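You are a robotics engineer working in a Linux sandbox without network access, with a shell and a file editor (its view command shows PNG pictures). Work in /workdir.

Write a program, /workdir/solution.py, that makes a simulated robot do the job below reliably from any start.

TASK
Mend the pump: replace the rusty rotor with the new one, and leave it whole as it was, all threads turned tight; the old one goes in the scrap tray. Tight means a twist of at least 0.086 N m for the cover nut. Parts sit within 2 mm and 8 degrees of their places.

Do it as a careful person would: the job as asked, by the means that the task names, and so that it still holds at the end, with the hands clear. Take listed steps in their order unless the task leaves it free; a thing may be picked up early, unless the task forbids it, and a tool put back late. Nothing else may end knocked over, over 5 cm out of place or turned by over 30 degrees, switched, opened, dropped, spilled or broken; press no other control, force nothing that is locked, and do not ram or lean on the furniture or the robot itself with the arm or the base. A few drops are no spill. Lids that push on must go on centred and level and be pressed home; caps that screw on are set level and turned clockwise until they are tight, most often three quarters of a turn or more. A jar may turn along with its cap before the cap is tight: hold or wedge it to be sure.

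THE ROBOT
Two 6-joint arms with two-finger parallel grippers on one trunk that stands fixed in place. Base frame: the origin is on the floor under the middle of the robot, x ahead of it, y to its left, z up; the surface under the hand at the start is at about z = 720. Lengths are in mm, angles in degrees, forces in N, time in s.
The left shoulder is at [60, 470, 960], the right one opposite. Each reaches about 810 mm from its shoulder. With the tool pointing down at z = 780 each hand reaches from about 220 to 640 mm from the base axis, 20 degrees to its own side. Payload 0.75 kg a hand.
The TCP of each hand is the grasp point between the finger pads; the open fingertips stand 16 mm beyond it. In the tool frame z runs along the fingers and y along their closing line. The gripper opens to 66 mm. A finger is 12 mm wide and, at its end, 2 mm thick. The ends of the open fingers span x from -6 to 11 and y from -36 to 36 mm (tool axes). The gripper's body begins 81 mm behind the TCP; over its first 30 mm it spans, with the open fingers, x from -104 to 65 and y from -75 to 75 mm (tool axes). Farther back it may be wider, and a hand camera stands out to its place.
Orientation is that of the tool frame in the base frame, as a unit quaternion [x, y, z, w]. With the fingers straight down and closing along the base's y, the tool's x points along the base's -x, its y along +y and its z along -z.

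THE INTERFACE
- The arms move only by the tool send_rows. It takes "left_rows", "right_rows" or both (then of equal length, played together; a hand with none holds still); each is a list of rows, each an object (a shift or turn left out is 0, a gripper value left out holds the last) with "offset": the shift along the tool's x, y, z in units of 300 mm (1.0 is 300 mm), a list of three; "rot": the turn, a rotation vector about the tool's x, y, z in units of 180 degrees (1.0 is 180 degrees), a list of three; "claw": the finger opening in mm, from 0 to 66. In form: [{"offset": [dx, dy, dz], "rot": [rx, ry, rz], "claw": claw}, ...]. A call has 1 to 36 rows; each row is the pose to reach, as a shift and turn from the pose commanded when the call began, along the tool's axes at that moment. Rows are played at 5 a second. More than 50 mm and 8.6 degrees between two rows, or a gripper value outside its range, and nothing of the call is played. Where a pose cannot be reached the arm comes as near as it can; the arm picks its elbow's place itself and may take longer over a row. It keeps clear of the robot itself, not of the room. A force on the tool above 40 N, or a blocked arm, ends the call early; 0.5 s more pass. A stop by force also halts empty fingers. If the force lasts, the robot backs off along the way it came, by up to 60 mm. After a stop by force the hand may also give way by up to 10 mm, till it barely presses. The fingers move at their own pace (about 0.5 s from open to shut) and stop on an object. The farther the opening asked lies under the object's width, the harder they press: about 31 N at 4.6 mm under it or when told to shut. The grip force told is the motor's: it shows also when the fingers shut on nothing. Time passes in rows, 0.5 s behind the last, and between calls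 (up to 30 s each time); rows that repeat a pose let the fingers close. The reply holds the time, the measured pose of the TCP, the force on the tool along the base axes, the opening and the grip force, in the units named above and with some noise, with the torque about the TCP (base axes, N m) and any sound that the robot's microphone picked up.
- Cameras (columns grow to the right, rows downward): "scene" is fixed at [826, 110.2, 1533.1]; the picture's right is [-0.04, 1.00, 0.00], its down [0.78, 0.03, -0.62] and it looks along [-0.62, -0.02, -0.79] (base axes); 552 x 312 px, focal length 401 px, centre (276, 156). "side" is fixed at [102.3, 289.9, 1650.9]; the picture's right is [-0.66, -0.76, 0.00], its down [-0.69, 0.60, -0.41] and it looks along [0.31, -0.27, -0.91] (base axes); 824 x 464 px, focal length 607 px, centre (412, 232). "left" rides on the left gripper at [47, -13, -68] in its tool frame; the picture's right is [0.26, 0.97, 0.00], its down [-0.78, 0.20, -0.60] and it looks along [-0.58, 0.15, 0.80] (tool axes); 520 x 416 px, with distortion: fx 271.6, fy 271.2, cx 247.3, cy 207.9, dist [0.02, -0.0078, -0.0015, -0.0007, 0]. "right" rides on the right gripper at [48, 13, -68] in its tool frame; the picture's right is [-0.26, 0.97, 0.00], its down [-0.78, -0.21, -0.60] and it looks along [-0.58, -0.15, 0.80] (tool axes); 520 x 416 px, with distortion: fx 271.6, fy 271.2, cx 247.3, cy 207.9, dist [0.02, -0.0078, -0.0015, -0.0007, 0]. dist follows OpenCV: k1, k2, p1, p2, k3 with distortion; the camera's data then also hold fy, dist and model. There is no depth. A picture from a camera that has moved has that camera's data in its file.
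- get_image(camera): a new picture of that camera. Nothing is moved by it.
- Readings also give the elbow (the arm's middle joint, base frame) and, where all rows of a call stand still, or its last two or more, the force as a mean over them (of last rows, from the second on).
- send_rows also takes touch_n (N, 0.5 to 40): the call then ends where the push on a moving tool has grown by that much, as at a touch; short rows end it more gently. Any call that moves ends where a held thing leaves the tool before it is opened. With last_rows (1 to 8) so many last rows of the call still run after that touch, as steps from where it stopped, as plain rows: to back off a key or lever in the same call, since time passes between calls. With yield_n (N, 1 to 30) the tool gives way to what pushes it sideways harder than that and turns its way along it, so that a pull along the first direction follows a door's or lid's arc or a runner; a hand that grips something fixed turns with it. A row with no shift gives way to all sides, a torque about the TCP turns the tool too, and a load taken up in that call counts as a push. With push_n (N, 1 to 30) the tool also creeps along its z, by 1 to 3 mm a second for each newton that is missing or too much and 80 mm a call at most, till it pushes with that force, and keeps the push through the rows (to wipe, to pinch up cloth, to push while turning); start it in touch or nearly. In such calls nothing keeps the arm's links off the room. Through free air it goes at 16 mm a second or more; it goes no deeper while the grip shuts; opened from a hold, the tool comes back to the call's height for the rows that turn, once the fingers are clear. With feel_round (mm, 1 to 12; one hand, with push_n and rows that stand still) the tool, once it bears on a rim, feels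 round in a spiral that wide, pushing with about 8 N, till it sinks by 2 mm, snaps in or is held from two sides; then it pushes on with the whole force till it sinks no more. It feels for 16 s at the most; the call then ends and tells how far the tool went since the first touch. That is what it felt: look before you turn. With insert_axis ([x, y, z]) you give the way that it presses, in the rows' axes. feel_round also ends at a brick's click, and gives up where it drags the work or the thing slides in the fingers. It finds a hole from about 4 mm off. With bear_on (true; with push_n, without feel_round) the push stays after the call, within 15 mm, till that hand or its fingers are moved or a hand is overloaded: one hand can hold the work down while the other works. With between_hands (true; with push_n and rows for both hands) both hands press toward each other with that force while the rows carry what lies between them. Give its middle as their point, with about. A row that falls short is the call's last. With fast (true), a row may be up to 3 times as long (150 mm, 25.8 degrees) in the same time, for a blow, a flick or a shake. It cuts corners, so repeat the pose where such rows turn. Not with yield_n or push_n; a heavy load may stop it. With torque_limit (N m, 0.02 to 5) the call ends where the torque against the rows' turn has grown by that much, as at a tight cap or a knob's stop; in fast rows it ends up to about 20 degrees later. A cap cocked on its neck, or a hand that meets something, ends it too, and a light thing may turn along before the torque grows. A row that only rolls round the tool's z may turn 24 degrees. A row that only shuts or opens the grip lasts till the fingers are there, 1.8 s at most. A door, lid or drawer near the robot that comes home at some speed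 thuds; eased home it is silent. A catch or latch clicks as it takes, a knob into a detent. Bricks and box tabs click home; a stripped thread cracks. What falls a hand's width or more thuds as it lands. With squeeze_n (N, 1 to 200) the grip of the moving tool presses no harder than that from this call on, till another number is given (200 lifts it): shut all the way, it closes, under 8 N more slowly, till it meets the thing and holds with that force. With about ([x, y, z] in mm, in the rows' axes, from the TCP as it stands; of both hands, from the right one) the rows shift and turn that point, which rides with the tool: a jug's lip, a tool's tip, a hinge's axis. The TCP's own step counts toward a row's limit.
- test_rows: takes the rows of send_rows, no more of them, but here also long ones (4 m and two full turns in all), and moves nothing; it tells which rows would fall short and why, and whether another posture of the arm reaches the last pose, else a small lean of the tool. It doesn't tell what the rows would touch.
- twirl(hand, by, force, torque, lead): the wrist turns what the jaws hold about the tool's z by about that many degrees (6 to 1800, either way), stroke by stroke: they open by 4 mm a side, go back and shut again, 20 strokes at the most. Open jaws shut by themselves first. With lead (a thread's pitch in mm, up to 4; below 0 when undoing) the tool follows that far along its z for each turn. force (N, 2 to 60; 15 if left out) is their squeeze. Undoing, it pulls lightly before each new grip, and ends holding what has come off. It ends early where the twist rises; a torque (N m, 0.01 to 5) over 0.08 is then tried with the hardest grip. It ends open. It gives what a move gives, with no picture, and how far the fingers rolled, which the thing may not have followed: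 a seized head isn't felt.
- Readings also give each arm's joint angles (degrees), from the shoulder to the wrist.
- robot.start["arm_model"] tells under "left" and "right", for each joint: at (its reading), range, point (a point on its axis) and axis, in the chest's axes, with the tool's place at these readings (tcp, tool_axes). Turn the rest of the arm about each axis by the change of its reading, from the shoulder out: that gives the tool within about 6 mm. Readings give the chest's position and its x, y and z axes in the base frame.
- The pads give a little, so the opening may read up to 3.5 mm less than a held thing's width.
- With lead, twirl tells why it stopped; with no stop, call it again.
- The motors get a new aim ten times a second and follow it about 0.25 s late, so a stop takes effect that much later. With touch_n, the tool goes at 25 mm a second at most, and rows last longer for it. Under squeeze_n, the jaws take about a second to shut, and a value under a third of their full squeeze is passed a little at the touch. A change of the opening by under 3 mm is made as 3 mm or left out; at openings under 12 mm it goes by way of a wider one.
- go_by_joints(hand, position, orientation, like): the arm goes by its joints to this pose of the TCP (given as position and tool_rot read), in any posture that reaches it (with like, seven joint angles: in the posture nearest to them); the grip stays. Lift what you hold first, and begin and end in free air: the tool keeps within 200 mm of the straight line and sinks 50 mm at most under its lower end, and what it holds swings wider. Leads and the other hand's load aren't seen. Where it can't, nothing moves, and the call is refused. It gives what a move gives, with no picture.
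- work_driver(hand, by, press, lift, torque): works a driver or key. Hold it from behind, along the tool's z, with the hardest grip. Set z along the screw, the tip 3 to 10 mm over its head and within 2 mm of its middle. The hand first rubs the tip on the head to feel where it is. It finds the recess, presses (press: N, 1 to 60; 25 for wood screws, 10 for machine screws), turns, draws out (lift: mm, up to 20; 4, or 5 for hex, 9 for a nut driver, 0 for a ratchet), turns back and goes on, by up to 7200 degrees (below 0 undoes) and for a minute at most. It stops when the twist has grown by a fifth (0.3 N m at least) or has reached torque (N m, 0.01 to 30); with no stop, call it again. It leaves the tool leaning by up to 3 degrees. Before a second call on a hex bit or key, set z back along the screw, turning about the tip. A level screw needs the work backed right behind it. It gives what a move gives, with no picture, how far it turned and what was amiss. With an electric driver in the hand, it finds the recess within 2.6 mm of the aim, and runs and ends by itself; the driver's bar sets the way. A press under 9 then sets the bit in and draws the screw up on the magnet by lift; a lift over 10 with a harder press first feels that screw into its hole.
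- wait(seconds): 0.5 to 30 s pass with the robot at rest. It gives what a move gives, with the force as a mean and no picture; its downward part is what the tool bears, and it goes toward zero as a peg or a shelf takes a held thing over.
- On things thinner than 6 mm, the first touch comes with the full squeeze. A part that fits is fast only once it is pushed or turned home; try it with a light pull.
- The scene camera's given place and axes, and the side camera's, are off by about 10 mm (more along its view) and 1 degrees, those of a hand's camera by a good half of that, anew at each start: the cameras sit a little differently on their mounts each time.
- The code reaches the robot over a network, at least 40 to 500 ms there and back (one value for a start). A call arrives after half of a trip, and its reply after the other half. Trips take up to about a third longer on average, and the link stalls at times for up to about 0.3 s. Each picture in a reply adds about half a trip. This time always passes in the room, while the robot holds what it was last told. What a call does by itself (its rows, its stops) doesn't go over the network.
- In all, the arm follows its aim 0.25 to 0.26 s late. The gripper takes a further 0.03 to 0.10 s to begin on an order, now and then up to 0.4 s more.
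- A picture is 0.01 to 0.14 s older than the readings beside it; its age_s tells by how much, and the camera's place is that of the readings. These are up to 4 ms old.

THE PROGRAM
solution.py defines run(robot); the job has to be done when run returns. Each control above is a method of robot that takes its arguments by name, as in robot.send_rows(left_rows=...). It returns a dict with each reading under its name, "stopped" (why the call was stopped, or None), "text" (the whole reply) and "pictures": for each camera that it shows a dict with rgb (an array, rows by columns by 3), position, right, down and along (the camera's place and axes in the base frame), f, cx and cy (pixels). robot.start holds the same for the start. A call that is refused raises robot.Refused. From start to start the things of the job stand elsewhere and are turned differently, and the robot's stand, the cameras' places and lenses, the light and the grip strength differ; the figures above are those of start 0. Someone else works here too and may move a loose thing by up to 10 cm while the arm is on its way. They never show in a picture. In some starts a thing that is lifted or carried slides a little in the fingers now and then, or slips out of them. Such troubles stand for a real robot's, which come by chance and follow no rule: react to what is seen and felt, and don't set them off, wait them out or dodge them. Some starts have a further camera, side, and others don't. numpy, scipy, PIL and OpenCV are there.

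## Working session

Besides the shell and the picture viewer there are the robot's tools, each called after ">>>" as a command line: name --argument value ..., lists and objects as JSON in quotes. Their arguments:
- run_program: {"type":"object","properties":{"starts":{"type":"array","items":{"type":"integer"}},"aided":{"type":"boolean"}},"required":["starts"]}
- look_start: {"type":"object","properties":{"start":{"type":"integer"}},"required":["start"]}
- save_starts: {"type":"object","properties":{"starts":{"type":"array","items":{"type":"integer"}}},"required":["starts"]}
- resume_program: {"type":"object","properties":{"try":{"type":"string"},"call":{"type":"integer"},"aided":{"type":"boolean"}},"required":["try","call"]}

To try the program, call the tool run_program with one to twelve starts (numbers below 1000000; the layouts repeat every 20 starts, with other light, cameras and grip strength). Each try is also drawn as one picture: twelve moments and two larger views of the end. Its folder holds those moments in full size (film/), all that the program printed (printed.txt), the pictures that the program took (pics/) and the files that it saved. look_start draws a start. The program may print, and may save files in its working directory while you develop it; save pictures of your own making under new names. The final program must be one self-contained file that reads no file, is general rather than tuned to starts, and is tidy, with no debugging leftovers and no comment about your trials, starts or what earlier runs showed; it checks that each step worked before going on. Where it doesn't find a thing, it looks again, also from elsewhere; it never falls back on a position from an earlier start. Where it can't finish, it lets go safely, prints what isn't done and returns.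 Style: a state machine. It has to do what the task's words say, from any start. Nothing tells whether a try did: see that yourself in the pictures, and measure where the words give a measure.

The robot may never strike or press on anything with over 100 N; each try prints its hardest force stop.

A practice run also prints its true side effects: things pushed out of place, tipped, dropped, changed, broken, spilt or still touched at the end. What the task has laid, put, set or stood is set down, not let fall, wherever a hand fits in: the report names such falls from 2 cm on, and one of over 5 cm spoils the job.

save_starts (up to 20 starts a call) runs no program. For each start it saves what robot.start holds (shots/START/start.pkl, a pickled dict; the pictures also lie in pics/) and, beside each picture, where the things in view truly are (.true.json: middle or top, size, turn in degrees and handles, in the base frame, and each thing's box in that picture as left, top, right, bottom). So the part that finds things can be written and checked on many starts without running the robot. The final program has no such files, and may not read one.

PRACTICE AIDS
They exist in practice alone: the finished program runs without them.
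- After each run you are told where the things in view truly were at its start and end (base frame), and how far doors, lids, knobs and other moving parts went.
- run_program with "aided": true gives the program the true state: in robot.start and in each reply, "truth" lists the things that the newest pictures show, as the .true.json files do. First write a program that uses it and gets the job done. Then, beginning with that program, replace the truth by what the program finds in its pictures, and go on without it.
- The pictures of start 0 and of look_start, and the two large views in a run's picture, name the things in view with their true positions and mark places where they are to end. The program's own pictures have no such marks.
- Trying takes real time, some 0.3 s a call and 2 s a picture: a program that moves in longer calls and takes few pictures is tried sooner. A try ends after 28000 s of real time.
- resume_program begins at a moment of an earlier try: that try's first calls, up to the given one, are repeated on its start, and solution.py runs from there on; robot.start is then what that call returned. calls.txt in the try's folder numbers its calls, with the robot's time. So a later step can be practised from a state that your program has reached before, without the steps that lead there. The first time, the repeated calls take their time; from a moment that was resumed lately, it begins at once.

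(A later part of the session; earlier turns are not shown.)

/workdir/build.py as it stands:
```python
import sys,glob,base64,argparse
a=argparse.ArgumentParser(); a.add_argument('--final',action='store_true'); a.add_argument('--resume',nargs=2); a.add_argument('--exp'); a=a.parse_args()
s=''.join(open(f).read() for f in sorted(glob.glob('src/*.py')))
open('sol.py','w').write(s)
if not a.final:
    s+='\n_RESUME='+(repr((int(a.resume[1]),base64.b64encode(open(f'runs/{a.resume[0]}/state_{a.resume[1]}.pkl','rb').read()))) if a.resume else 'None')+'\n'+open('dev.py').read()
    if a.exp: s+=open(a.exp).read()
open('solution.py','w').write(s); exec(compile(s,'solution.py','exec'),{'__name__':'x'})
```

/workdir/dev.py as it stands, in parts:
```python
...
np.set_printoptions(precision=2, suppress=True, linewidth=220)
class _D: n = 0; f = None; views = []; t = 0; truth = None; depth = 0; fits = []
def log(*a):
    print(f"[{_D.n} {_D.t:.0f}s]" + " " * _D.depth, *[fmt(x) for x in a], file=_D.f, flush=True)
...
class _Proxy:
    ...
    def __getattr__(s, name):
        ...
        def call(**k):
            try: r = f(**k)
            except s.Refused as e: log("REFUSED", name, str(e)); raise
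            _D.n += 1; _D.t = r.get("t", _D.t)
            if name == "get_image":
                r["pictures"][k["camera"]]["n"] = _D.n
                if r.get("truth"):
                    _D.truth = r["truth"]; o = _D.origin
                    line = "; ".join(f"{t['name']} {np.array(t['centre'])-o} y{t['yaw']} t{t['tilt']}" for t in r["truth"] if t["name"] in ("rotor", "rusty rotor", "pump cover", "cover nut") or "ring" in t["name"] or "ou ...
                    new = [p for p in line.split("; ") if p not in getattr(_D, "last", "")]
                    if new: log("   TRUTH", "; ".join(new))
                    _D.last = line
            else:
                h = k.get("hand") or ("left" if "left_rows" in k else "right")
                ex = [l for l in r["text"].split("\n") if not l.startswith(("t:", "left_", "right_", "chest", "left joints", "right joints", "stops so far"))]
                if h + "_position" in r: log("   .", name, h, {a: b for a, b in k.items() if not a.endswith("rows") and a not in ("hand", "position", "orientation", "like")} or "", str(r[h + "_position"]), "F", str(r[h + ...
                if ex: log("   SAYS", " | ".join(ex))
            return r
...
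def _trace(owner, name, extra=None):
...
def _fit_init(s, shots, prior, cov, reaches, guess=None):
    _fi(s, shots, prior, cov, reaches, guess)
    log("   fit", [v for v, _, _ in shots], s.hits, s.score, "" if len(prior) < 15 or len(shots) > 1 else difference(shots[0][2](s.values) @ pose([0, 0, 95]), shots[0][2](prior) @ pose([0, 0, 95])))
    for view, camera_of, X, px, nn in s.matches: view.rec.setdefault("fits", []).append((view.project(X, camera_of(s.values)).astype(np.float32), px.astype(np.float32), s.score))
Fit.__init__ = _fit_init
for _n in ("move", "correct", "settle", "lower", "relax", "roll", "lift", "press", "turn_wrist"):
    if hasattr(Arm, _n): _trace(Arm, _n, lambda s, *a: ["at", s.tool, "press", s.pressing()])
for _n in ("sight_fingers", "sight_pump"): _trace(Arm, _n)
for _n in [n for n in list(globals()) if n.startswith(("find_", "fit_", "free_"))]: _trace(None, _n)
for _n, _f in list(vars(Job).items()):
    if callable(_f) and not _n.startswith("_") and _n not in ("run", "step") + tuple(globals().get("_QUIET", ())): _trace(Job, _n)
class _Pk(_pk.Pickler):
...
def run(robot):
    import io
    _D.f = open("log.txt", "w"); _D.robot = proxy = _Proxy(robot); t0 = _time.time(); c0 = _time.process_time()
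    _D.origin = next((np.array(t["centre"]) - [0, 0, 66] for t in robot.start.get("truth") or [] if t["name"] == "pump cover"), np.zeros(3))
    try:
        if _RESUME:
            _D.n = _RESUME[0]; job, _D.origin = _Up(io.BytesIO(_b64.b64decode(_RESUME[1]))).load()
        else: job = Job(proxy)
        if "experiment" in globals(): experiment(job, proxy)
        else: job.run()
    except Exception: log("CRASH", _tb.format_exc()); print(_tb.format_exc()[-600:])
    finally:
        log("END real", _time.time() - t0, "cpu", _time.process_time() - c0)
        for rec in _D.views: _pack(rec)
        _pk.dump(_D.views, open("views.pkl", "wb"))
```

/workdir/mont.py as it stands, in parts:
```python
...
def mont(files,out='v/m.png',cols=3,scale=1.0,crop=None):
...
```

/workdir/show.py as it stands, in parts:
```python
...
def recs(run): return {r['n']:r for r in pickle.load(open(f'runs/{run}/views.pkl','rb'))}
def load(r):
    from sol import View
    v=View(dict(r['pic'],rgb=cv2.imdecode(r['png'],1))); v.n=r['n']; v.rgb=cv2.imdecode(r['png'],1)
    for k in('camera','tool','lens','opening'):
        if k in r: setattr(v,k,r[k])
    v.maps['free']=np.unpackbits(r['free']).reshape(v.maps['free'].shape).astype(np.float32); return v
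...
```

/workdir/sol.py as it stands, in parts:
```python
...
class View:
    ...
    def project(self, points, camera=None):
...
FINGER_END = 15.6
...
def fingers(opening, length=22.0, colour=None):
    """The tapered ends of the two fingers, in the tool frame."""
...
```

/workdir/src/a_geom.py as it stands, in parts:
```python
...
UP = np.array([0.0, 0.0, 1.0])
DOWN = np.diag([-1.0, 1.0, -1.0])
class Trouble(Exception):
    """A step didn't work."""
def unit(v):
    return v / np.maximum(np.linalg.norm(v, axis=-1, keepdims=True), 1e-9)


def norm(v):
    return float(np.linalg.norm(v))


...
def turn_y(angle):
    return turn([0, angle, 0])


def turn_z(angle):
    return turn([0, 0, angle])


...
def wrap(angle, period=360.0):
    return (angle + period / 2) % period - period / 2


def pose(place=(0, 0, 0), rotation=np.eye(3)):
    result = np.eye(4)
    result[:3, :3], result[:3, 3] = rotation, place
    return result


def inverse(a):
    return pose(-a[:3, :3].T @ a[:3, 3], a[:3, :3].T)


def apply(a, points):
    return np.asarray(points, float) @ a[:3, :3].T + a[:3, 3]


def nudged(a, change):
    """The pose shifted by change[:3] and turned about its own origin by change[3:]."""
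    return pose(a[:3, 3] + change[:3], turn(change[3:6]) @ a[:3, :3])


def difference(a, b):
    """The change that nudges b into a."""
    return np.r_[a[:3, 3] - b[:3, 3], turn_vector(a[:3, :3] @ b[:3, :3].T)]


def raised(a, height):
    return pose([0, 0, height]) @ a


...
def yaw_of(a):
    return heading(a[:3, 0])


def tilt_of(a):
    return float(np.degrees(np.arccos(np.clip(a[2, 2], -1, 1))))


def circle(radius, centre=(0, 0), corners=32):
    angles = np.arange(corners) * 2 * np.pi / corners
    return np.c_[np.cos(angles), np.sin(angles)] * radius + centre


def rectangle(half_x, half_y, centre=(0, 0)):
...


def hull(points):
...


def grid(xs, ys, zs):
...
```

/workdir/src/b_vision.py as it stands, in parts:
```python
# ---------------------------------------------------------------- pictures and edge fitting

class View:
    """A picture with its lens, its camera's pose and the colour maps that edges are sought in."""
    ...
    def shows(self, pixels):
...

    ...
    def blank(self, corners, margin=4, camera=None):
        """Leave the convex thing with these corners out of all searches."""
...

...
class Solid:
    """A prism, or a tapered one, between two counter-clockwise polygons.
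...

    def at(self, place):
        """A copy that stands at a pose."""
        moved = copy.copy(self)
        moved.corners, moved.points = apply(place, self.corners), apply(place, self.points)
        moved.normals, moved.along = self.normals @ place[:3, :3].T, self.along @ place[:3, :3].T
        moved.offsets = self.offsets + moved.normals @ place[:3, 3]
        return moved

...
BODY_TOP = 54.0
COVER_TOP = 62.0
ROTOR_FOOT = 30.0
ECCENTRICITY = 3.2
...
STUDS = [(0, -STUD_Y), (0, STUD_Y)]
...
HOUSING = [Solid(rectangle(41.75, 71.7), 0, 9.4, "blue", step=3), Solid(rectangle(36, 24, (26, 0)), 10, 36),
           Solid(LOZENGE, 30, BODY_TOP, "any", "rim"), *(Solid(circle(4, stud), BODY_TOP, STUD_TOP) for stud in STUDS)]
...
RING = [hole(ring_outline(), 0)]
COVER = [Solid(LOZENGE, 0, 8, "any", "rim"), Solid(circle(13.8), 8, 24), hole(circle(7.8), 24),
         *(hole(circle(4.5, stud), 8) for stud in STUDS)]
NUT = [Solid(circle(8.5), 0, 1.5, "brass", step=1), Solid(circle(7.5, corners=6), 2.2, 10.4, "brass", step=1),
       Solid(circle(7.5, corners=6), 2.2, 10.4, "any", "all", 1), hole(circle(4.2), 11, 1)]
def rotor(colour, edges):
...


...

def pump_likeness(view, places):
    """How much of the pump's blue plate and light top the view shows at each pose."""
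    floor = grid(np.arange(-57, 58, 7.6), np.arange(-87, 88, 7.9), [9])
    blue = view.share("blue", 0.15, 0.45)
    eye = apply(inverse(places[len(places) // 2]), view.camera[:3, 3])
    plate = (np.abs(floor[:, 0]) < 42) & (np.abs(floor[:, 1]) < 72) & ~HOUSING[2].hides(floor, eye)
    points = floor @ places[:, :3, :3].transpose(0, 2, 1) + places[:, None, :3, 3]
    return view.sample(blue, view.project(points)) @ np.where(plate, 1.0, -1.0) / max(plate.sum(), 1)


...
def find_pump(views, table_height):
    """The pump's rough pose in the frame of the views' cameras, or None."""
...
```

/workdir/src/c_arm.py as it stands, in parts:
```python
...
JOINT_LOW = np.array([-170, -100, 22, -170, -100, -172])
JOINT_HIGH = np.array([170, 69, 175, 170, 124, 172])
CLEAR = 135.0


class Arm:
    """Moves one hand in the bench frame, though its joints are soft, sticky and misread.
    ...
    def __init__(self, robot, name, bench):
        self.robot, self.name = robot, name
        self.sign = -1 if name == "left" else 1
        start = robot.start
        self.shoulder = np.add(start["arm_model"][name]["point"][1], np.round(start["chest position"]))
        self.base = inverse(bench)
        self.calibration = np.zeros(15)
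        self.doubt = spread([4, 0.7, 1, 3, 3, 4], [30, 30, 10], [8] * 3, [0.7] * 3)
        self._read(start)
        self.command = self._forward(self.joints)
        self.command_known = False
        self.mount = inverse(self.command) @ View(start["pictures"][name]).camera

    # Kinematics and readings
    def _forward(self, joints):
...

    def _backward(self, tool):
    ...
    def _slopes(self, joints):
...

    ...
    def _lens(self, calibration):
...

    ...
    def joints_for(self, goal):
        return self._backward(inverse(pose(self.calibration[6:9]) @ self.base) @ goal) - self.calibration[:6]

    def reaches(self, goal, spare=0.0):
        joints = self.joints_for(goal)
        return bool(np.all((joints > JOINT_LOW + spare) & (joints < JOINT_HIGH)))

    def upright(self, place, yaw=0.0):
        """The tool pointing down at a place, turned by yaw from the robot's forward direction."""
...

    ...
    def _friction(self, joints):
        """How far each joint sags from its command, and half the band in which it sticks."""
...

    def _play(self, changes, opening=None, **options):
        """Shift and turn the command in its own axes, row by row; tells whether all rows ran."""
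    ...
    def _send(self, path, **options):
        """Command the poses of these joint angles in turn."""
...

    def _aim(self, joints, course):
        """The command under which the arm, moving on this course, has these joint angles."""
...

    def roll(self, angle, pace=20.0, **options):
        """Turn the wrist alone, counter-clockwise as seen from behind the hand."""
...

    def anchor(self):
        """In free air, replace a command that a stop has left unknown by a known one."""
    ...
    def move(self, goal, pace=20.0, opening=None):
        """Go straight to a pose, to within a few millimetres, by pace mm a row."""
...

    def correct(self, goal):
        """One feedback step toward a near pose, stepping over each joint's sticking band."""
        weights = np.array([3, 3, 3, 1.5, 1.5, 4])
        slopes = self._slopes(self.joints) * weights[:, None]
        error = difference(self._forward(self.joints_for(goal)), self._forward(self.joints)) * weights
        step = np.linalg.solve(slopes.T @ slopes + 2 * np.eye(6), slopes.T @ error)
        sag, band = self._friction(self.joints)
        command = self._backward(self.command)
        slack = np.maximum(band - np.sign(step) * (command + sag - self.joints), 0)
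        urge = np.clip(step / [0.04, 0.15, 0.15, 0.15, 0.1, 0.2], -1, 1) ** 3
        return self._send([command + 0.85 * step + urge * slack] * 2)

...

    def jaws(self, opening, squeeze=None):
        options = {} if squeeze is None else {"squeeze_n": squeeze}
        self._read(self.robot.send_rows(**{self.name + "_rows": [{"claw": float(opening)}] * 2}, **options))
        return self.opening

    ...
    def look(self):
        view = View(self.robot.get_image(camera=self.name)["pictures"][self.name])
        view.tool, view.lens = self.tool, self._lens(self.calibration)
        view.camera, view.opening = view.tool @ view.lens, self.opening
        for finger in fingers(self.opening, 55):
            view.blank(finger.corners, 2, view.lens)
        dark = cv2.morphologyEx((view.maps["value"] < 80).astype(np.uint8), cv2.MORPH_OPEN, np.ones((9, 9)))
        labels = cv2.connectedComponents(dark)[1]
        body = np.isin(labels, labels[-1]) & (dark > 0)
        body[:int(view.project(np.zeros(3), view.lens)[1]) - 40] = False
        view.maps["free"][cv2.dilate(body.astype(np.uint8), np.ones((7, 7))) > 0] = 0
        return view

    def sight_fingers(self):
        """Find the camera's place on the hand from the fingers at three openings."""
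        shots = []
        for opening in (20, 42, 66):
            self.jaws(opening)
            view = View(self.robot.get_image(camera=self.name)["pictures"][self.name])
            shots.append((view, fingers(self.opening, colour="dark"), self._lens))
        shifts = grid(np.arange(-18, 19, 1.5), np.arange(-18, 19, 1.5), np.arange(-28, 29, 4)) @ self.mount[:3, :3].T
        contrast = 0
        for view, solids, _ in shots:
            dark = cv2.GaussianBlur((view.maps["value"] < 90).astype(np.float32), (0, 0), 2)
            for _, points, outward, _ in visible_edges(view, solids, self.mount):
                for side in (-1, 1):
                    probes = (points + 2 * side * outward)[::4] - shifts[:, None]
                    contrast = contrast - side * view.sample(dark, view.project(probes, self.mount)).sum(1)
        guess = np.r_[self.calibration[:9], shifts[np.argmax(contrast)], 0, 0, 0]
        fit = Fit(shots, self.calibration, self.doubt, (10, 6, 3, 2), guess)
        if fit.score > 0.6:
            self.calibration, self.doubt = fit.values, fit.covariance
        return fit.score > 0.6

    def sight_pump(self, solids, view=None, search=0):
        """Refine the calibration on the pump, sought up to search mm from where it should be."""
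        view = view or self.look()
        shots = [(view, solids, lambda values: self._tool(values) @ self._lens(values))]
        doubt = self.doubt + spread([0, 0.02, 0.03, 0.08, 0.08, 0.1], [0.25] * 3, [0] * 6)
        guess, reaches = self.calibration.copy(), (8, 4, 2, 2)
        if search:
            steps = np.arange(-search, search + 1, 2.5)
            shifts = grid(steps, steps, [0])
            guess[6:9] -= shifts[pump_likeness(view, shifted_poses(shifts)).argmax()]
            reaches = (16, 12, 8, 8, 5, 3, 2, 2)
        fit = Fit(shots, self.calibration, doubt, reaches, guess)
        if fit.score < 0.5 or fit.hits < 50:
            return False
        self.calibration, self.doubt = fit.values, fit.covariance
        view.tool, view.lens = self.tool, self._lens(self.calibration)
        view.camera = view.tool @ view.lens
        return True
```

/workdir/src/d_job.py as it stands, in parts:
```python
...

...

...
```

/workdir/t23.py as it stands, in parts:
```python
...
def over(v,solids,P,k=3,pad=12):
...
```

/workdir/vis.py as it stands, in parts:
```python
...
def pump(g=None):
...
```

View /workdir/v/m.png

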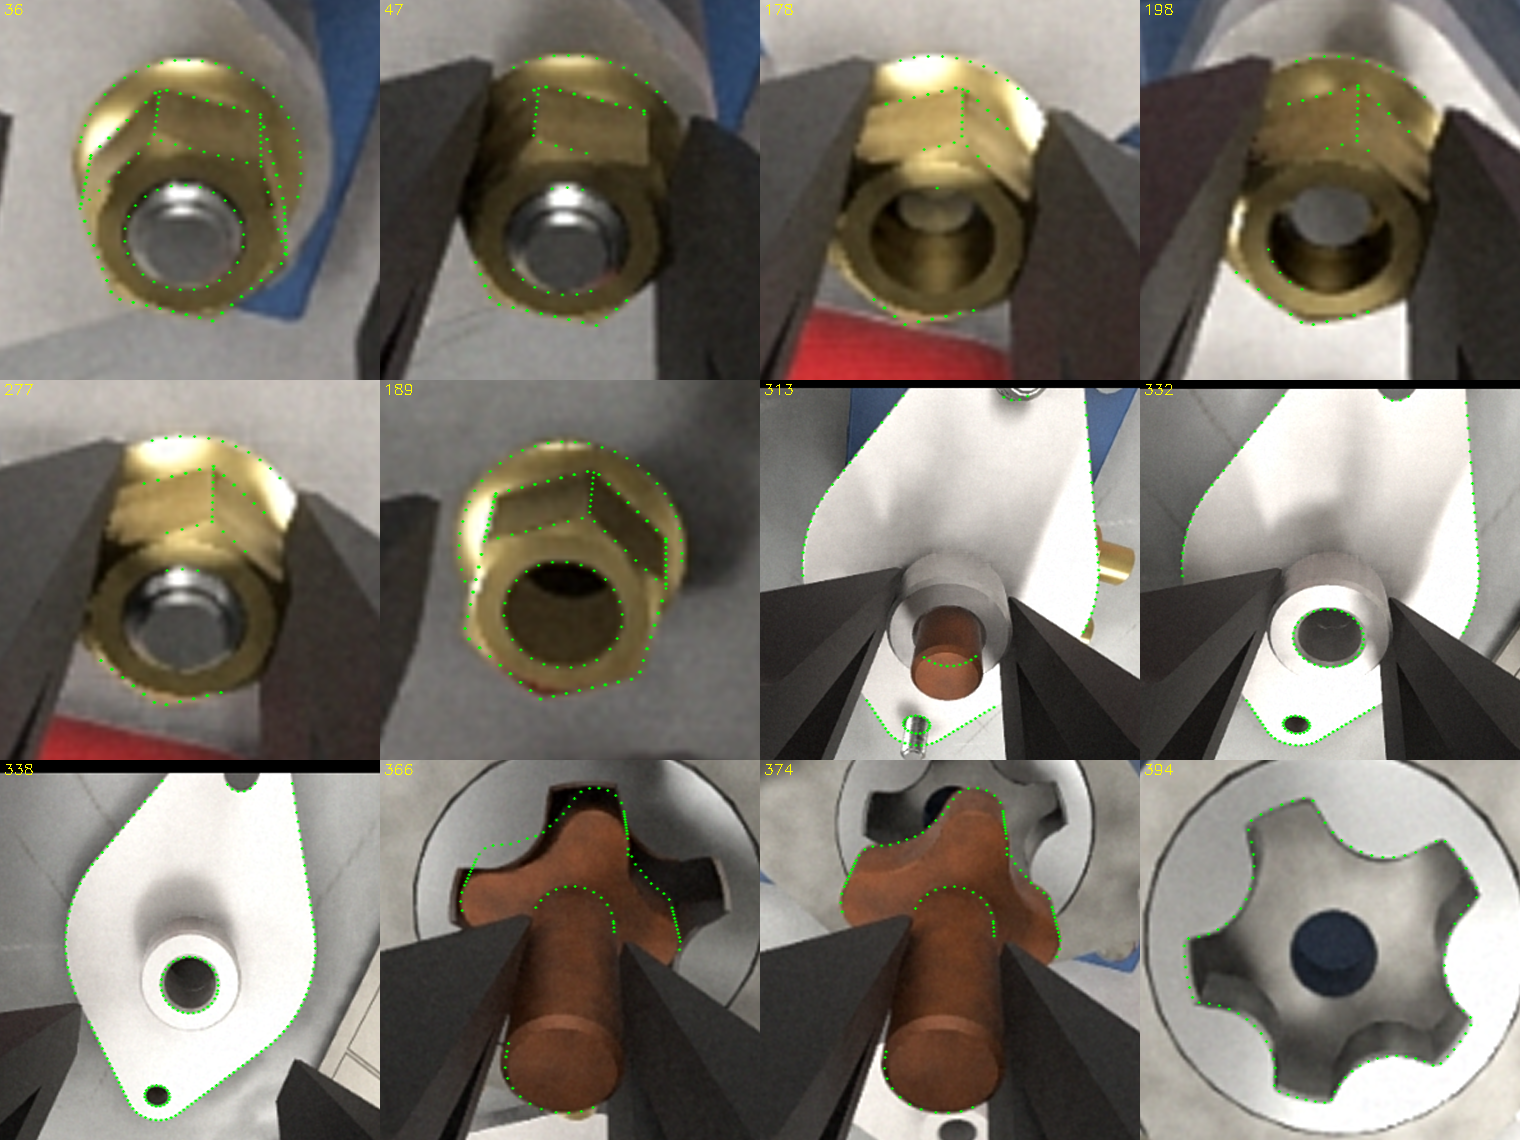

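```bash
cd /workdir && cat > t24.py <<'E'
from sol import *; from show import *
ims=[]
def jaw_bulk(opening):
    out=[]
    for side in (-1,1):
        pts=np.array([(x,side*(opening/2+y),FINGER_END-b) for b,xs,ys in ((32,(-13,14),(3,15.5)),(55,(-30,19.5),(4.5,34)),(72,(-36,19.5),(6,60))) for x in xs for y in ys]); out.append(pts)
    return out
for run,n,w in [('007',49,0),('013',374,13.2),('012',189,26),('013',338,40),('013',405,66),('007',15,66),('012',272,12.2),('012',293,26)]:
    v=load(recs(run+'_start1')[n]); im=(255*(v.rgb[:,:,::-1]/255)**.6).astype(np.uint8).copy(); w=getattr(v,'opening',w)
    for c,col in [(f.corners,(0,255,0)) for f in fingers(w,55)]+[(p,(0,0,255)) for p in jaw_bulk(w)]:
        cv2.polylines(im,[cv2.convexHull(np.clip(v.project(c,v.lens),-9000,9000).astype(np.int32))],True,col,1)
    ims.append(cv2.resize(im[100:],None,fx=.75,fy=.75,interpolation=cv2.INTER_AREA))
mont(ims,cols=4)
E
python3 t24.py
```

```text
(no output)
```

View /workdir/v/m.png

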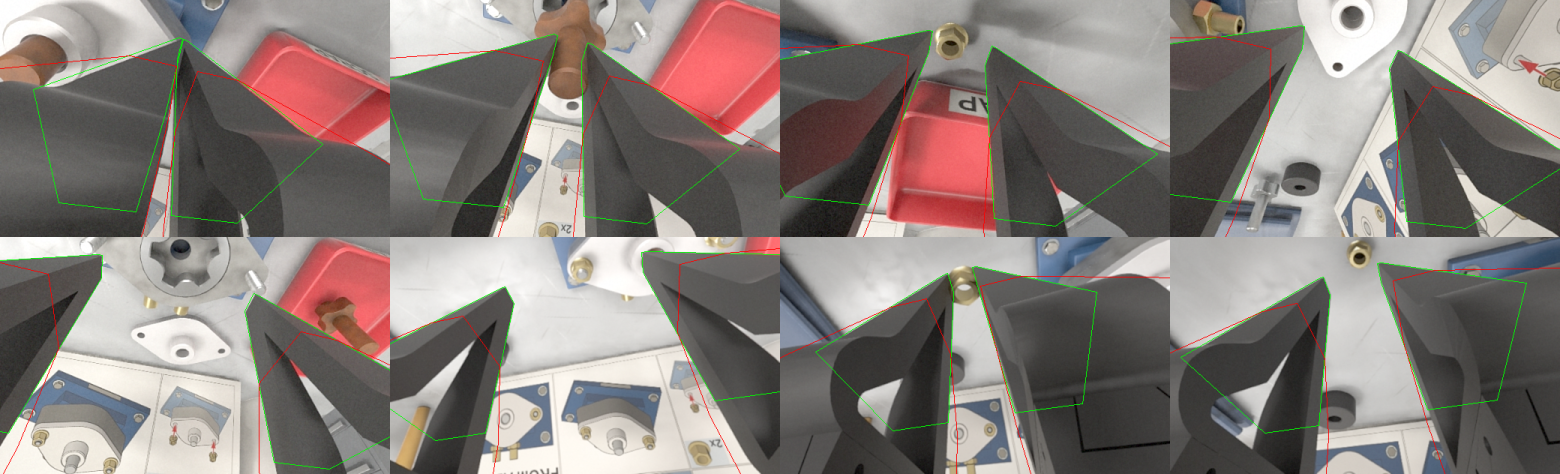

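```bash
cd /workdir
python3 - <<'E'
s=open('src/b_vision.py').read()
s=s.replace('''def pump_likeness(''','''def finger_bulk(opening):
    """The corners of four convex pieces that hold all of the fingers, in the tool frame."""
    sections = ((45, (-18, 16.7), (4, 21)), (55, (-30, 21.5), (8, 38)), (72, (-36, 21), (6, 60)))
    root = np.array([(x, opening / 2 + y, FINGER_END - back) for back, xs, ys in sections for x in xs for y in ys])
    return [finger.corners for finger in fingers(opening, 55)] + [root, root * [1, -1, 1]]


def pump_likeness(''')
s=s.replace('''    def at(self, place):
        """A copy that stands at a pose."""
        moved = copy.copy(self)
''','''    def at(self, place, plain=False):
        """A copy that stands at a pose; a plain one only hides others."""
        moved = copy.copy(self)
        moved.colour = None if plain else self.colour
''')
open('src/b_vision.py','w').write(s)

s=open('src/c_arm.py').read()
a=s.index('    def correct(');b=s.index('    def jaws(')
s=s[:a]+'''    def correct(self, goal, press=0.0):
        """One feedback step toward a near pose, stepping over each joint's sticking band.

        With press, shoulder and elbow don't steer but bear down by that many degrees more.
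        """
        weights = np.array([3, 3, 0 if press else 3, 1.5, 1.5, 4])
        slopes = self._slopes(self.joints) * weights[:, None] * (BEARING * press == 0)
        error = difference(self._forward(self.joints_for(goal)), self._forward(self.joints))
        step = np.linalg.solve(slopes.T @ slopes + 2 * np.eye(6), slopes.T @ (error * weights))
        sag, band = self._friction(self.joints)
        command = self._backward(self.command)
        slack = np.maximum(band - np.sign(step) * (command + sag - self.joints), 0)
        command += slack * np.clip(step / [0.04, 0.15, 0.15, 0.15, 0.1, 0.2], -1, 1) ** 3 + press * BEARING
        shares = np.r_[np.linspace(0, 1, int(abs(error[2]) / 2) + 2)[1:], 1]
        if not self._send(command + 0.85 * np.outer(shares, step)):
            raise Trouble(f"the {self.name} hand was stopped")

    def settle(self, goal, across=0.5, height=1.5, tries=10):
        """Correct until the tool rests at the goal; tells whether it does."""
        for attempt in range(tries):
            error, leeway = difference(goal, self.tool), 1 + max(attempt - 3, 0) / 6
            if max(norm(error[:2]) / across, abs(error[2]) / height, norm(error[3:]) / 1.2) < leeway:
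                return True
            self.correct(goal)
        return False

    def lift(self, height, step=7.0):
        """Creep straight up."""
        start = self.tool
        for _ in range(int(2 * height / step) + 4):
            risen = self.tool[2, 3] - start[2, 3]
            if risen > height:
                return
            self.correct(raised(start, risen + step))
        raise Trouble(f"the {self.name} hand is held back")

    def lower(self, goal, step=3.0, across=0.7):
        """Creep straight down to the goal; tells whether something bore the hand before that."""
        stuck = 0
        for _ in range(50):
            error = difference(goal, self.tool)
            if error[2] > -0.7 or stuck >= 3:
                break
            drop = min(step if norm(error[:2]) < across else 1.5, -error[2])
            self.correct(raised(goal, -error[2] - drop), 0.25 * bool(stuck))
            sunk = goal[2, 3] - self.tool[2, 3] - error[2]
            stuck = stuck + 1 if sunk < 0.4 and (stuck or self.pressing() > 0) else 0
        return stuck >= 3

    def wiggle(self, radius, twist):
        """Circle once with the fingertips, twisting to and fro, under the push that the hand has."""
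        command, phases = self._backward(self.command), np.arange(12) * np.pi / 6
        slopes = np.linalg.pinv(self._slopes(self.joints) * (BEARING == 0))
        changes = np.zeros((14, 6))
        changes[:12, :2], changes[:12, 5] = circle(radius, corners=12), twist * np.sin(2 * phases)
        self._send(command + changes @ slopes.T)

    def pressing(self):
        """By how many degrees the shoulder's command bears down beyond its sticking band."""
        return self._backward(self.command)[1] - self._aim(self.joints, 1)[1]

    def relax(self, push=0.0):
        """Centre each joint in its sticking band; a push of 1 or -1 just about sinks or lifts the hand."""
        self._send([self._aim(self.joints, 0) + push * self._friction(self.joints)[1] * (BEARING > 0)])

'''+s[b:]
s=s.replace("CLEAR = 135.0\n","BEARING = np.array([0, 1, 0.5, 0, 0, 0])\n")
a=s.index('    def jaws(');b=s.index('    def sight_fingers(')
s=s[:a]+'''    def jaws(self, opening):
        self._play(np.zeros((3, 6)), opening)

    # Sight

    def _place_camera(self, view):
        view.tool, view.lens = self.tool, self._lens(self.calibration)
        view.camera = view.tool @ view.lens

    def look(self):
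        view = View(self.robot.get_image(camera=self.name)["pictures"][self.name])
        self._place_camera(view)
        for corners in finger_bulk(self.opening):
            view.blank(corners, 2, view.lens)
        return view

'''+s[b:]
s=s.replace('''        view.tool, view.lens = self.tool, self._lens(self.calibration)
        view.camera = view.tool @ view.lens
        return True''','''        self._place_camera(view)
        return True''')
s=s.replace('''    def sight_pump(self, solids, view=None, search=0):''','''    def sight_pump(self, view, solids, search=0):''').replace("        view = view or self.look()\n","")
s=s.replace("        self.command_known = False\n        self.mount","        self.command_known = False\n        self.held, self.grip = None, None\n        self.mount")
open('src/c_arm.py','w').write(s)
E
git init -q 2>/dev/null; rm src/d_job.py
cat > src/d_plan.py <<'E'
# ---------------------------------------------------------------- the parts and the room on the bench

TRAY_HALF = np.array([70.0, 60.0])
TRAY_RIM = 30.0
TRAY_FLOOR = 4.0
TRAY = [Solid(rectangle(*TRAY_HALF), 0, TRAY_FLOOR),
        *(Solid(rectangle(*np.where(side, 3, TRAY_HALF), side * (TRAY_HALF - 3)), 0, TRAY_RIM)
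          for side in np.round(circle(1, corners=4)))]
CELL = 3.0
TABLE = grid(np.arange(-300, 330, CELL), np.arange(-420, 420, CELL), [0]).reshape(-1, int(840 / CELL), 3)


class Part:
    """A loose part: its shape, its seat in the pump, where it is, and how it is gripped.

    The fingertips go down to grip_height on it, with its axis pad mm from the tool's, and read width.
    """

    def __init__(self, name, solids, seat, period, grip_height, pad, width, yaws, tilts):
        self.name, self.solids, self.seat, self.period, self.width = name, solids, seat, period, width
        self.pose, self.seated = seat, True
        self.corners = np.vstack([solid.corners for solid in solids])
        self.depth = self.corners[:, 2].max() - grip_height
        self.grasps = [pose([0, 0, grip_height + 5 * abs(np.sin(np.radians(tilt)))], turn_z(yaw) @ turn_y(tilt) @ DOWN)
                       @ pose([-pad, 0, -FINGER_END]) for tilt in tilts for yaw in yaws]


def make_parts():
    """The two nuts, the cover, the rusty rotor and the new one."""
    round_grip = {"pad": 2.3, "yaws": range(0, 360, 15)}
    nuts = [Part("nut", NUT, pose([*stud, COVER_TOP]), 60, 3.2, 0.8, 12.2, range(0, 360, 60), [0]) for stud in STUDS]
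    cover = Part("cover", COVER, pose([0, 0, BODY_TOP]), 180, 11, width=27.3, tilts=[0, -10, 10, -20, 20], **round_grip)
    old, new = (Part(name, solids, pose([0, 0, ROTOR_FOOT]), 90, 36, width=13.2,
                     tilts=[0, -10, 10, -20, 20, -30, 30], **round_grip)
                for name, solids in (("rusty rotor", rotor("red", "outline")), ("new rotor", rotor("any", "all"))))
    new.pose, new.seated = None, False
    return nuts, cover, old, new


def cells(points):
    """The indices of the table's cells under points."""
    index = np.round((points[..., :2] - TABLE[0, 0, :2]) / CELL).astype(int)
    return tuple(np.moveaxis(np.clip(index, 0, np.array(TABLE.shape[:2]) - 1), -1, 0))


def footprint(corners, margin=0.0):
    outline = cv2.convexHull(np.array(cells(corners)[::-1], np.int32).T)
    mask = cv2.fillConvexPoly(np.zeros(TABLE.shape[:2], np.uint8), outline, 1)
    return cv2.polylines(mask, [outline], True, 1, 2 * int(margin / CELL) + 1) > 0


def depth_within(mask):
    return cv2.distanceTransform(mask.astype(np.uint8), cv2.DIST_L2, 5) * CELL


def height_map(bare, solids):
    """How high things stand on each cell; what is neither bare nor known is taken for a steep heap."""
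    heights = np.zeros(bare.shape)
    for solid in solids:
        heights = np.maximum(heights, footprint(solid.corners) * solid.corners[:, 2].max())
    unknown = ~bare & (heights == 0)
    return np.where(unknown, np.minimum(22 + 1.2 * depth_within(unknown), 240), heights)


def hand_points(opening):
    """Points on the fingers and on the underside of the gripper's body, in the tool frame."""
    rings = [finger.corners for length in (8, 16, 28, 40, 55) for finger in fingers(opening, length)]
    body = grid(np.linspace(-104, 65, 7), np.linspace(-75, 75, 6), [-81])
    camera = grid([35, 75], [-40, 0, 40], [-55])
    return np.vstack(rings + finger_bulk(opening)[2:] + [body, camera])


def clearance(heights, points):
    return (points[:, 2] - heights[cells(points)]).min()


def strain(arm, tool, heights, hand):
    """How ill a pose suits an arm: by lean, stretch and nearness to things; infinite if it can't be."""
    if not (arm.reaches(tool, 6) and arm.reaches(raised(tool, 70), 3)):
        return np.inf
    points = apply(tool, hand)
    if clearance(heights, points) < 1:
        return np.inf
    crowded = np.mean([clearance(heights, points + [*shift, 0]) < 1 for shift in circle(8, corners=6)])
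    joints = arm.joints_for(tool)
    return (3 * crowded + tilt_of(tool[:3, :3] @ DOWN) / 10 + max(52 - joints[2], 0) ** 2 / 100
            + max(25 - joints[4], 0) / 5 + abs(joints[5]) / 400)


def best_transfer(arms, part, goals, heights):
    """The easiest way to bring a part to one of the goals, each a pose with a cost.

    Gives its cost, the arm, the grasp and the goal; the cost is infinite if there is no way.
    """
    hand = hand_points(part.width + 14)
    picks = [(strain(arm, part.pose @ grasp, heights, hand), arm, grasp) for arm in arms for grasp in part.grasps]
    best, goals = (np.inf, None, None, None), sorted(goals, key=lambda goal: goal[1])
    for pick_cost, arm, grasp in sorted(picks, key=lambda pick: pick[0]):
        lean = tilt_of(grasp[:3, :3] @ DOWN) / 10
        for goal, goal_cost in goals:
            if pick_cost + goal_cost + lean + 0.3 >= best[0]:
                break
            cost = pick_cost + goal_cost + strain(arm, goal @ grasp, heights, hand)
            if cost < best[0]:
                best = (cost, arm, grasp, goal)
    return best


def free_spots(part, heights, level=0.0, near=(0, 0)):
    """Poses in which a part has room on the surface at this level, each with a cost."""
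    room = depth_within(heights == level)
    places, rim = TABLE[::3, ::3].reshape(-1, 3) + level * UP, hull(part.corners[:, :2])
    spots = []
    for yaw in range(0, 360, 45):
        points = np.c_[np.r_[rim, rim[::4] / 2], np.zeros(len(rim) + len(rim[::4]))] @ turn_z(yaw).T
        gaps = room[cells(places[:, None] + points)].min(1)
        costs = np.where(gaps > 10, 40 / np.clip(gaps, 10, 45) + np.linalg.norm(places[:, :2] - near, axis=1) / 100, np.inf)
        for _ in range(12):
            best = costs.argmin()
            if np.isfinite(costs[best]):
                spots.append((pose(places[best], turn_z(yaw)), costs[best]))
            costs[np.linalg.norm(places - places[best], axis=1) < (20 if level else 45)] = np.inf
    return spots


E
cat > src/e_job.py <<'E'
# ---------------------------------------------------------------- the job

PITCH = 1.25
TIGHT_READING = 0.16


class Job:
    """The state machine, with the skills that its states use."""

    def __init__(self, robot):
        self.robot = robot
        self.state = "survey"
        self.nuts, self.cover, self.old, self.new = make_parts()
        self.parts = [*self.nuts, self.cover, self.old, self.new]
        self.arms, self.working = [], []
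        self.bare, self.tray = None, None

    # What is where

    def scenery(self, without=None):
        """All known solids; the pump's housing and seated cover keep their edges as landmarks."""
        solids = HOUSING + ([] if self.tray is None else [solid.at(self.tray) for solid in TRAY])
        for arm in self.arms:
            if arm.held:
                arm.held.pose = arm.tool @ arm.grip
        for part in self.parts:
            if part is not without and part.pose is not None:
                landmark = part.solids[0] if part is self.cover and part.seated else None
                solids += [solid.at(part.pose, solid is not landmark) for solid in part.solids]
        return solids

    def heights(self, without=None, more=()):
        return height_map(self.bare, self.scenery(without) + list(more))

    def look(self, arm, search=0):
        """Take a picture with a hand, and set the arm right by the pump if it shows."""
        view = arm.look()
        view.shows_pump = arm.sight_pump(view, self.scenery(), search)
        return view

    def sight(self, part, views, doubt, reaches=(6, 4, 2, 2), axes=np.eye(3)):
        """Fit a part's pose anew; tells whether it is about where it was thought to be."""
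        others = [solid.at(inverse(part.pose), True) for solid in self.scenery(part)]
        fit = fit_pose(views, part.solids + others, part.pose, doubt, reaches, axes)
        if fit.score > 0.4 and fit.hits > 25:
            part.pose = fit.pose
            return True
        return False

    def sight_held(self, arm):
        """See how the held part sits in the fingers by now."""
        part = arm.held
        self.check_grip(arm)
        view = self.look(arm)
        part.pose = arm.tool @ arm.grip
        if self.sight(part, [view], [0.7, 0.3, 1.5, 0.5, 3, 1.5], axes=arm.tool[:3, :3]):
            arm.grip = inverse(arm.tool) @ part.pose

    def check_grip(self, arm):
        if arm.opening < arm.held.width - 4:
            raise Trouble(f"the {arm.held.name} slipped out of the fingers")

    # Moving about

    def park(self, arm):
        self.travel(arm, arm.upright(apply(arm.base, [300, -arm.sign * 400, 1010])), 66, alone=False)
        self.working.remove(arm)

    def travel(self, arm, goal, opening=None, alone=True):
        """Go to a pose in free air over whatever is in the way, with the other arm parked."""
        for other in [other for other in self.working if alone and other is not arm]:
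            self.park(other)
        self.working += [arm] * (arm not in self.working)
        start = arm.tool
        marks = [goal]
        if self.bare is not None:
            heights, points = self.heights(arm.held), hand_points(max(arm.opening, opening or 0))
            if arm.held:
                points = np.r_[points, apply(arm.grip, arm.held.corners[::3])]
            change = difference(goal, start)
            if abs(arm.joints_for(goal)[5] - arm.joints[5]) > 20:
                points = np.vstack([points @ turn_z(angle) for angle in range(0, 360, 20)])
            heights = cv2.dilate(heights, np.ones((5, 5)))
            way = [nudged(start, change * share) for share in np.linspace(0, 1, int(norm(change[:3]) / 8) + 2)]
            lacking = np.array([12 - clearance(heights, apply(mark, points)) for mark in way])
            if lacking.max() > 4:
                level = max(mark[2, 3] + lack for mark, lack in zip(way, lacking) if lack > 0)
                marks = [arm.within_reach(raised(end, level - end[2, 3])) for end in (start, goal)
                         if level > end[2, 3] + 2] + marks
        for mark in marks:
            if norm(difference(mark, arm.tool)[:2]) > 20:
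                arm.anchor()
            arm.move(mark, 12 if arm.held else 20, opening if mark is goal else None)
            if arm.held:
                self.check_grip(arm)

    # Picking and placing

    def plan(self, part, goals):
        cost, arm, grasp, goal = best_transfer(self.arms, part, goals, self.heights(part))
        if np.isinf(cost):
            raise Trouble(f"no hand can move the {part.name} from where it is")
        return arm, grasp, goal

    def reach_for(self, arm, part, grasp, doubt):
        """Bring the open fingers down round a part, looking at it on the way."""
        above = part.depth + 8
        self.travel(arm, raised(part.pose @ grasp, above + 20), part.width + 14)
        for height, reaches in ((above, (12, 8, 5, 3, 2, 2)), (0, (6, 4, 2, 2))):
            if not self.sight(part, [self.look(arm)], doubt, reaches) and not part.seated:
                raise Trouble(f"the {part.name} is no longer where it was")
            arm.move(raised(part.pose @ grasp, height), 3)
        self.sight(part, [self.look(arm)], doubt)

    def grip(self, arm, part, grasp):
        arm.settle(part.pose @ grasp, 0.7, 0.9 if part in self.nuts else 1.5)
        arm.relax()
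        arm.jaws(0)
        if abs(arm.opening - part.width) > 3.5:
            raise Trouble(f"the fingers missed the {part.name}")
        arm.held, arm.grip = part, inverse(arm.tool) @ part.pose

    def take(self, arm, part, grasp):
        """Pick a part up, drawing it straight out if it sits in the pump."""
        self.reach_for(arm, part, grasp, [0.3, 0.3, 0.1, 0.1, 0.1, 0.5] if part.seated else [4, 4, 0.7, 0.5, 0.5, 8])
        self.grip(arm, part, grasp)
        if part.seated:
            part.seated = False
            arm.lift(42 if part is self.cover else 27)
        else:
            arm.move(raised(arm.tool, 20), 3)
        self.sight_held(arm)

    def let_go(self, arm):
        """Open the fingers and rise clear of the part."""
        part, arm.held = arm.held, None
        arm.relax()
        part.pose = arm.tool @ arm.grip
        arm.jaws(part.width + 14)
        arm.move(raised(arm.tool, part.depth + 15), 4)

    def set_down(self, arm, goal):
        """Stand the held part on the table or in the tray."""
        part = arm.held
        self.travel(arm, raised(goal, 20) @ inverse(arm.grip))
        self.sight_held(arm)
        tool = goal @ inverse(arm.grip)
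        arm.move(raised(tool, 3), 3)
        if not arm.lower(raised(tool, -10), across=3) or arm.tool[2, 3] > tool[2, 3] + 5:
            raise Trouble(f"the {part.name} doesn't come to stand at the right height")
        self.check_grip(arm)
        self.let_go(arm)
        part.pose = pose([*part.pose[:2, 3], goal[2, 3]], turn_z(yaw_of(part.pose)))
        if not self.sight(part, [self.look(arm)], [2, 2, 0.7, 0.5, 0.5, 4]):
            raise Trouble(f"the {part.name} didn't stay as it was set down")

    def insert(self, arm, goal, entry, play, twist):
        """Lower the held part to a pose in the pump; it first meets it entry mm higher up."""
        self.travel(arm, raised(goal, entry + 18) @ inverse(arm.grip))
        self.sight_held(arm)
        arm.move(raised(goal, entry + 6) @ inverse(arm.grip), 2)
        self.sight_held(arm)
        tool = goal @ inverse(arm.grip)
        arm.settle(raised(tool, entry + 2.5), 0.5, 2)
        for radius in (1.0, 1.6, 2.2, 1.6, 2.8, None):
            arm.lower(raised(tool, -4))
            self.check_grip(arm)
            if arm.tool[2, 3] < tool[2, 3] + play:
                return
            if radius:
                arm.wiggle(radius, twist * radius)
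        raise Trouble(f"the {arm.held.name} doesn't go into its place")

    # Nuts

    def sight_nut(self, arm, nut, doubt):
        """See how high a nut sits on its stud and how it is turned."""
        nut.pose = pose([*nut.seat[:2, 3], max(nut.pose[2, 3], COVER_TOP)], turn_z(yaw_of(nut.pose)))
        return self.sight(nut, [self.look(arm)], [0.2, 0.2, 0.5, 0.1, 0.1, doubt])

    def wound_up(self, arm, nut, way):
        """The grasp of a nut from which the wrist can turn it farthest: way 1 undoes, -1 tightens."""
        return max((grasp for grasp in nut.grasps if arm.reaches(nut.pose @ grasp, 2)),
                   key=lambda grasp: arm.roll_left(way, nut.pose @ grasp))

    def regrip(self, arm, nut, way):
        """Let go of a nut, wind the wrist back, and take it by its flats again."""
        arm.held, nut.pose = None, arm.tool @ arm.grip
        arm.relax()
        arm.jaws(nut.width + 12)
        grasp = self.wound_up(arm, nut, way)
        arm.roll(way * (arm.roll_left(way) - arm.roll_left(way, nut.pose @ grasp)))
        self.sight_nut(arm, nut, 1.5)
        self.grip(arm, nut, grasp)

    def unscrew(self, nut):
        """Turn a nut off its stud under a light pull; gives the arm that holds it."""
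        arm = self.plan(nut, [(nut.pose, 0)])[0]
        self.travel(arm, raised(nut.pose @ self.wound_up(arm, nut, 1), 28), nut.width + 20)
        view = self.look(arm)
        nut.pose = max((fit_pose([view], NUT, nut.pose @ pose(rotation=turn_z(yaw)), [0.3, 0.3, 0.5, 0.1, 0.1, 5], (3, 2, 2))
                        for yaw in range(-30, 30, 10)), key=lambda fit: fit.score).pose
        grasp = self.wound_up(arm, nut, 1)
        arm.move(raised(nut.pose @ grasp, 14), 4, nut.width + 12)
        self.sight_nut(arm, nut, 3)
        arm.move(nut.pose @ grasp, 2)
        self.sight_nut(arm, nut, 3)
        self.grip(arm, nut, grasp)
        for _ in range(14):
            start = arm.tool[2, 3]
            if nut.pose[2, 3] > COVER_TOP + 4:
                arm.relax(-1.6)
            arm.roll(min(arm.roll_left(1), 300))
            self.check_grip(arm)
            if arm.tool[2, 3] > start + PITCH + 2.2:
                nut.seated = False
                arm.lift(6)
                self.sight_held(arm)
                return arm
            self.regrip(arm, nut, 1)
        raise Trouble("a nut doesn't come off")

    def screw_down(self, arm, nut):
        """Run the held nut down its stud until the twist reads tight."""
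        for _ in range(14):
            arm.relax(1.1 if (arm.tool @ arm.grip)[2, 3] > COVER_TOP + 5 else 0.3)
            while arm.roll_left(-1) > 30:
                pace = 5 if (arm.tool @ arm.grip)[2, 3] < COVER_TOP + 2.5 else 15
                if not arm.roll(-min(arm.roll_left(-1) - 25, 34 * pace), pace, torque_limit=0.08):
                    self.check_grip(arm)
                    arm.relax()
                    if self.tighten(arm):
                        return
            self.regrip(arm, nut, -1)
        raise Trouble("a nut doesn't get tight")

    def tighten(self, arm):
        """Turn on in small steps; tells whether the twist got to be well over the tight one."""
        twists = [0.0]
        for _ in range(7):
            arm.roll(-3, 3)
            twists.append(arm.reply[arm.name + "_torque"][2])
            if np.mean(twists[-2:]) > TIGHT_READING:
                return True
        return False

    # The states; each gives the next one

    def survey(self):
        start = self.robot.start
        bench = find_pump([View(picture) for picture in start["pictures"].values()], 720)
        self.arms = [Arm(self.robot, name, bench) for name in ("right", "left")]
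        self.working, views = list(self.arms), []
        for arm in self.arms:
            side = -arm.sign
            self.travel(arm, arm.within_reach(arm.upright([-15, side * 55, 165])))
            if not arm.sight_fingers():
                raise Trouble(f"the {arm.name} camera doesn't show the fingers")
            if not self.look(arm, 60).shows_pump:
                raise Trouble("the pump isn't where it seemed to be")
            for x, y, z, yaw in ((-10, 50, 150, 80), (-15, 50, 135, 0), (-50, 90, 200, 40), (40, 70, 230, 0),
                                 (-120, 110, 230, 0), (-20, 220, 230, 0)):
                arm.move(arm.within_reach(arm.upright([x, side * y, z], -side * yaw)))
                views.append(self.look(arm, 10))
        self.map_table(views)
        return "take_nuts_off"

    def take_nuts_off(self):
        for nut in self.nuts[::-1]:
            if nut.seated:
                kept = self.plan(self.cover, free_spots(self.cover, self.heights(self.cover)))[2]
                arm = self.unscrew(nut)
                heights = self.heights(nut, [COVER[0].at(kept)])
                self.set_down(arm, self.best_goal(arm, free_spots(nut, heights, near=nut.seat[:2, 3])))
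                return "take_nuts_off"
        return "take_cover_off"

    def best_goal(self, arm, goals):
        heights, hand = self.heights(arm.held), hand_points(arm.held.width + 14)
        costs = [cost + strain(arm, goal @ inverse(arm.grip), heights, hand) for goal, cost in goals]
        if not np.isfinite(costs).any():
            raise Trouble(f"there is no room for the {arm.held.name}")
        return goals[np.argmin(costs)][0]

    def take_cover_off(self):
        arm, grasp, goal = self.plan(self.cover, free_spots(self.cover, self.heights(self.cover)))
        self.take(arm, self.cover, grasp)
        self.set_down(arm, goal)
        return "scrap_old_rotor"

    def scrap_old_rotor(self):
        self.locate_tray()
        arm, grasp, goal = self.plan(self.old, free_spots(self.old, self.heights(self.old), TRAY_FLOOR, self.tray[:2, 3]))
        self.take(arm, self.old, grasp)
        self.set_down(arm, goal)
        return "fit_new_rotor"

    def fit_new_rotor(self):
        self.locate(self.new)
        arm, grasp, goal = self.plan(self.new, [(self.new.seat @ pose(rotation=turn_z(yaw)), 0) for yaw in range(0, 360, 90)])
        self.travel(arm, raised(goal @ grasp, 40), 66)
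        view = self.look(arm)
        ring = max((fit_pose([view], RING, pose([0, ECCENTRICITY, BODY_TOP], turn_z(yaw)), [0.4, 0.4, 0.3, 0.3, 0.3, 6])
                    for yaw in range(-36, 36, 9)), key=lambda fit: fit.score)
        goal = goal @ pose(rotation=turn_z(1.25 * wrap(yaw_of(ring.pose), 72)))
        self.take(arm, self.new, grasp)
        self.insert(arm, goal, 14, 2.5, 2.5)
        self.let_go(arm)
        self.new.pose, self.new.seated = goal, True
        self.look(arm)
        return "put_cover_on"

    def put_cover_on(self):
        cover = self.cover
        self.locate(cover)
        arm, grasp, goal = self.plan(cover, [(cover.seat, 0)])
        self.travel(arm, raised(goal @ grasp, 45), 66)
        self.look(arm)
        self.take(arm, cover, grasp)
        self.insert(arm, goal, 38, 2.5, 1.0)
        self.let_go(arm)
        cover.pose = goal
        self.sight(cover, [self.look(arm)], [0.5, 0.5, 0.3, 0.2, 0.2, 0.6])
        cover.seated = True
        return "put_nuts_on"

    def put_nuts_on(self):
        for nut in self.nuts[::-1]:
            if not nut.seated:
                self.locate(nut)
                starts = [raised(nut.seat, 7.5) @ pose(rotation=turn_z(yaw)) for yaw in range(0, 360, 10)]
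                arm, grasp, _ = self.plan(nut, [(start, 0) for start in starts[::6]])
                self.take(arm, nut, grasp)
                goal = max((start for start in starts if arm.reaches(start @ grasp, 6)),
                           key=lambda start: arm.roll_left(-1, start @ grasp))
                self.insert(arm, goal, 4.5, 2.2, 0)
                nut.seated = True
                self.screw_down(arm, nut)
                self.let_go(arm)
                self.sight_nut(arm, nut, 3)
                return "put_nuts_on"
        return "finish"

    def finish(self):
        for arm in list(self.working):
            self.park(arm)
        return None

    def step(self):
        self.state = getattr(self, self.state)()

    def run(self):
        while self.state:
            self.step()


def run(robot):
    Job(robot).run()
E
python3 - <<'E'
s=open('/workdir/src/c_arm.py').read()
s=s.replace('''(joints < JOINT_HIGH)))
''','''(joints < JOINT_HIGH - spare * (np.arange(6) == 5))))

    def within_reach(self, goal):
        """The pose drawn toward the shoulder, and off the wrist's stop, as far as needed."""
        inward = unit((apply(self.base, self.shoulder) - goal[:3, 3]) * [1, 1, 0])
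        for _ in range(100):
            if self.joints_for(goal)[2] < JOINT_LOW[2] + 8:
                goal = pose(5 * inward) @ goal
        excess = self.joints_for(goal)[5] - np.clip(self.joints_for(goal)[5], JOINT_LOW[5] + 1, JOINT_HIGH[5] - 1)
        return goal @ pose(rotation=turn_z(-self.sign * excess))

    def roll_left(self, way, tool=None):
        """How far the wrist can roll on, counter-clockwise for way 1 and clockwise for -1."""
        return JOINT_HIGH[5] + way * self.sign * (self.joints if tool is None else self.joints_for(tool))[5]
''')
s=s.replace("        return self._backward(inverse(pose(self.calibration[6:9]) @ self.base) @ goal) - self.calibration[:6]","        return wrap(self._backward(inverse(pose(self.calibration[6:9]) @ self.base) @ goal) - self.calibration[:6])")
open('/workdir/src/c_arm.py','w').write(s)
d=open('/workdir/dev.py').read()
d=d.replace('"press", "turn_wrist"','"wiggle"').replace('("find_", "fit_", "free_")','("find_", "best_")')
d=d.replace('globals().get("_QUIET", ())','("scenery", "heights", "look", "check_grip", "wound_up")')
d=d.replace('for _n in ("sight_fingers", "sight_pump"): _trace(Arm, _n)\n','''_fp = fit_pose
def fit_pose(views, solids, place, *a, **k):
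    f = _fp(views, solids, place, *a, **k); log("   posefit", views, f.hits, f.score, f.pose, f.values); return f
''')
d=d.replace('''    log("   fit", [v''','''    if len(prior) > 6: log("   fit", [v''')
d=d.replace("_D.truth = r[\"truth\"]; o = _D.origin","_D.truth = r[\"truth\"]; o = _D.origin; _D.known.update({t['name']: t for t in r['truth']})")
d=d.replace("fits = []","fits = []; known = {}")
d=d.replace("    try:\n        if _RESUME:","    _D.known.update({t['name']: t for t in robot.start.get('truth') or []})\n    try:\n        if _RESUME:")
d=d.replace("print(_tb.format_exc()[-600:])","print(_tb.format_exc()[-150:])")
open('/workdir/dev.py','w').write(d)
E
cat > aid.py <<'E'
def _T(t, dz, dyaw=90): return pose(np.array(t['centre']) - _D.origin - [0, 0, dz], turn_z(t['yaw'] + dyaw))
def _map(self, views):
    self.bare = (TABLE[..., 0] < 165) & (TABLE[..., 0] + _D.origin[0] > 215) & (TABLE[..., 1] < 280) & (TABLE[..., 1] > -320)
    self.bare &= np.linalg.norm(TABLE[..., :2] - _T(_D.known['rotor rest'], 0)[:2, 3], axis=2) > 26
    self.tray = _T(_D.known['scrap tray'], 15); self.new.pose = _T(_D.known['rotor'], 31)
    for c in ('scene', 'side'):
        if c in self.robot.start['pictures']: View(self.robot.get_image(camera=c)['pictures'][c])
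def _locate(self, part):
    if part is self.new and 'rotor' in _D.known: part.pose = _T(_D.known['rotor'], 31)
def _tray(self):
    if 'scrap tray' in _D.known: self.tray = _T(_D.known['scrap tray'], 15)
Job.map_table = _map; Job.locate = _locate; Job.locate_tray = _tray
E
python3 build.py --exp aid.py
```

```text
(no output)
```

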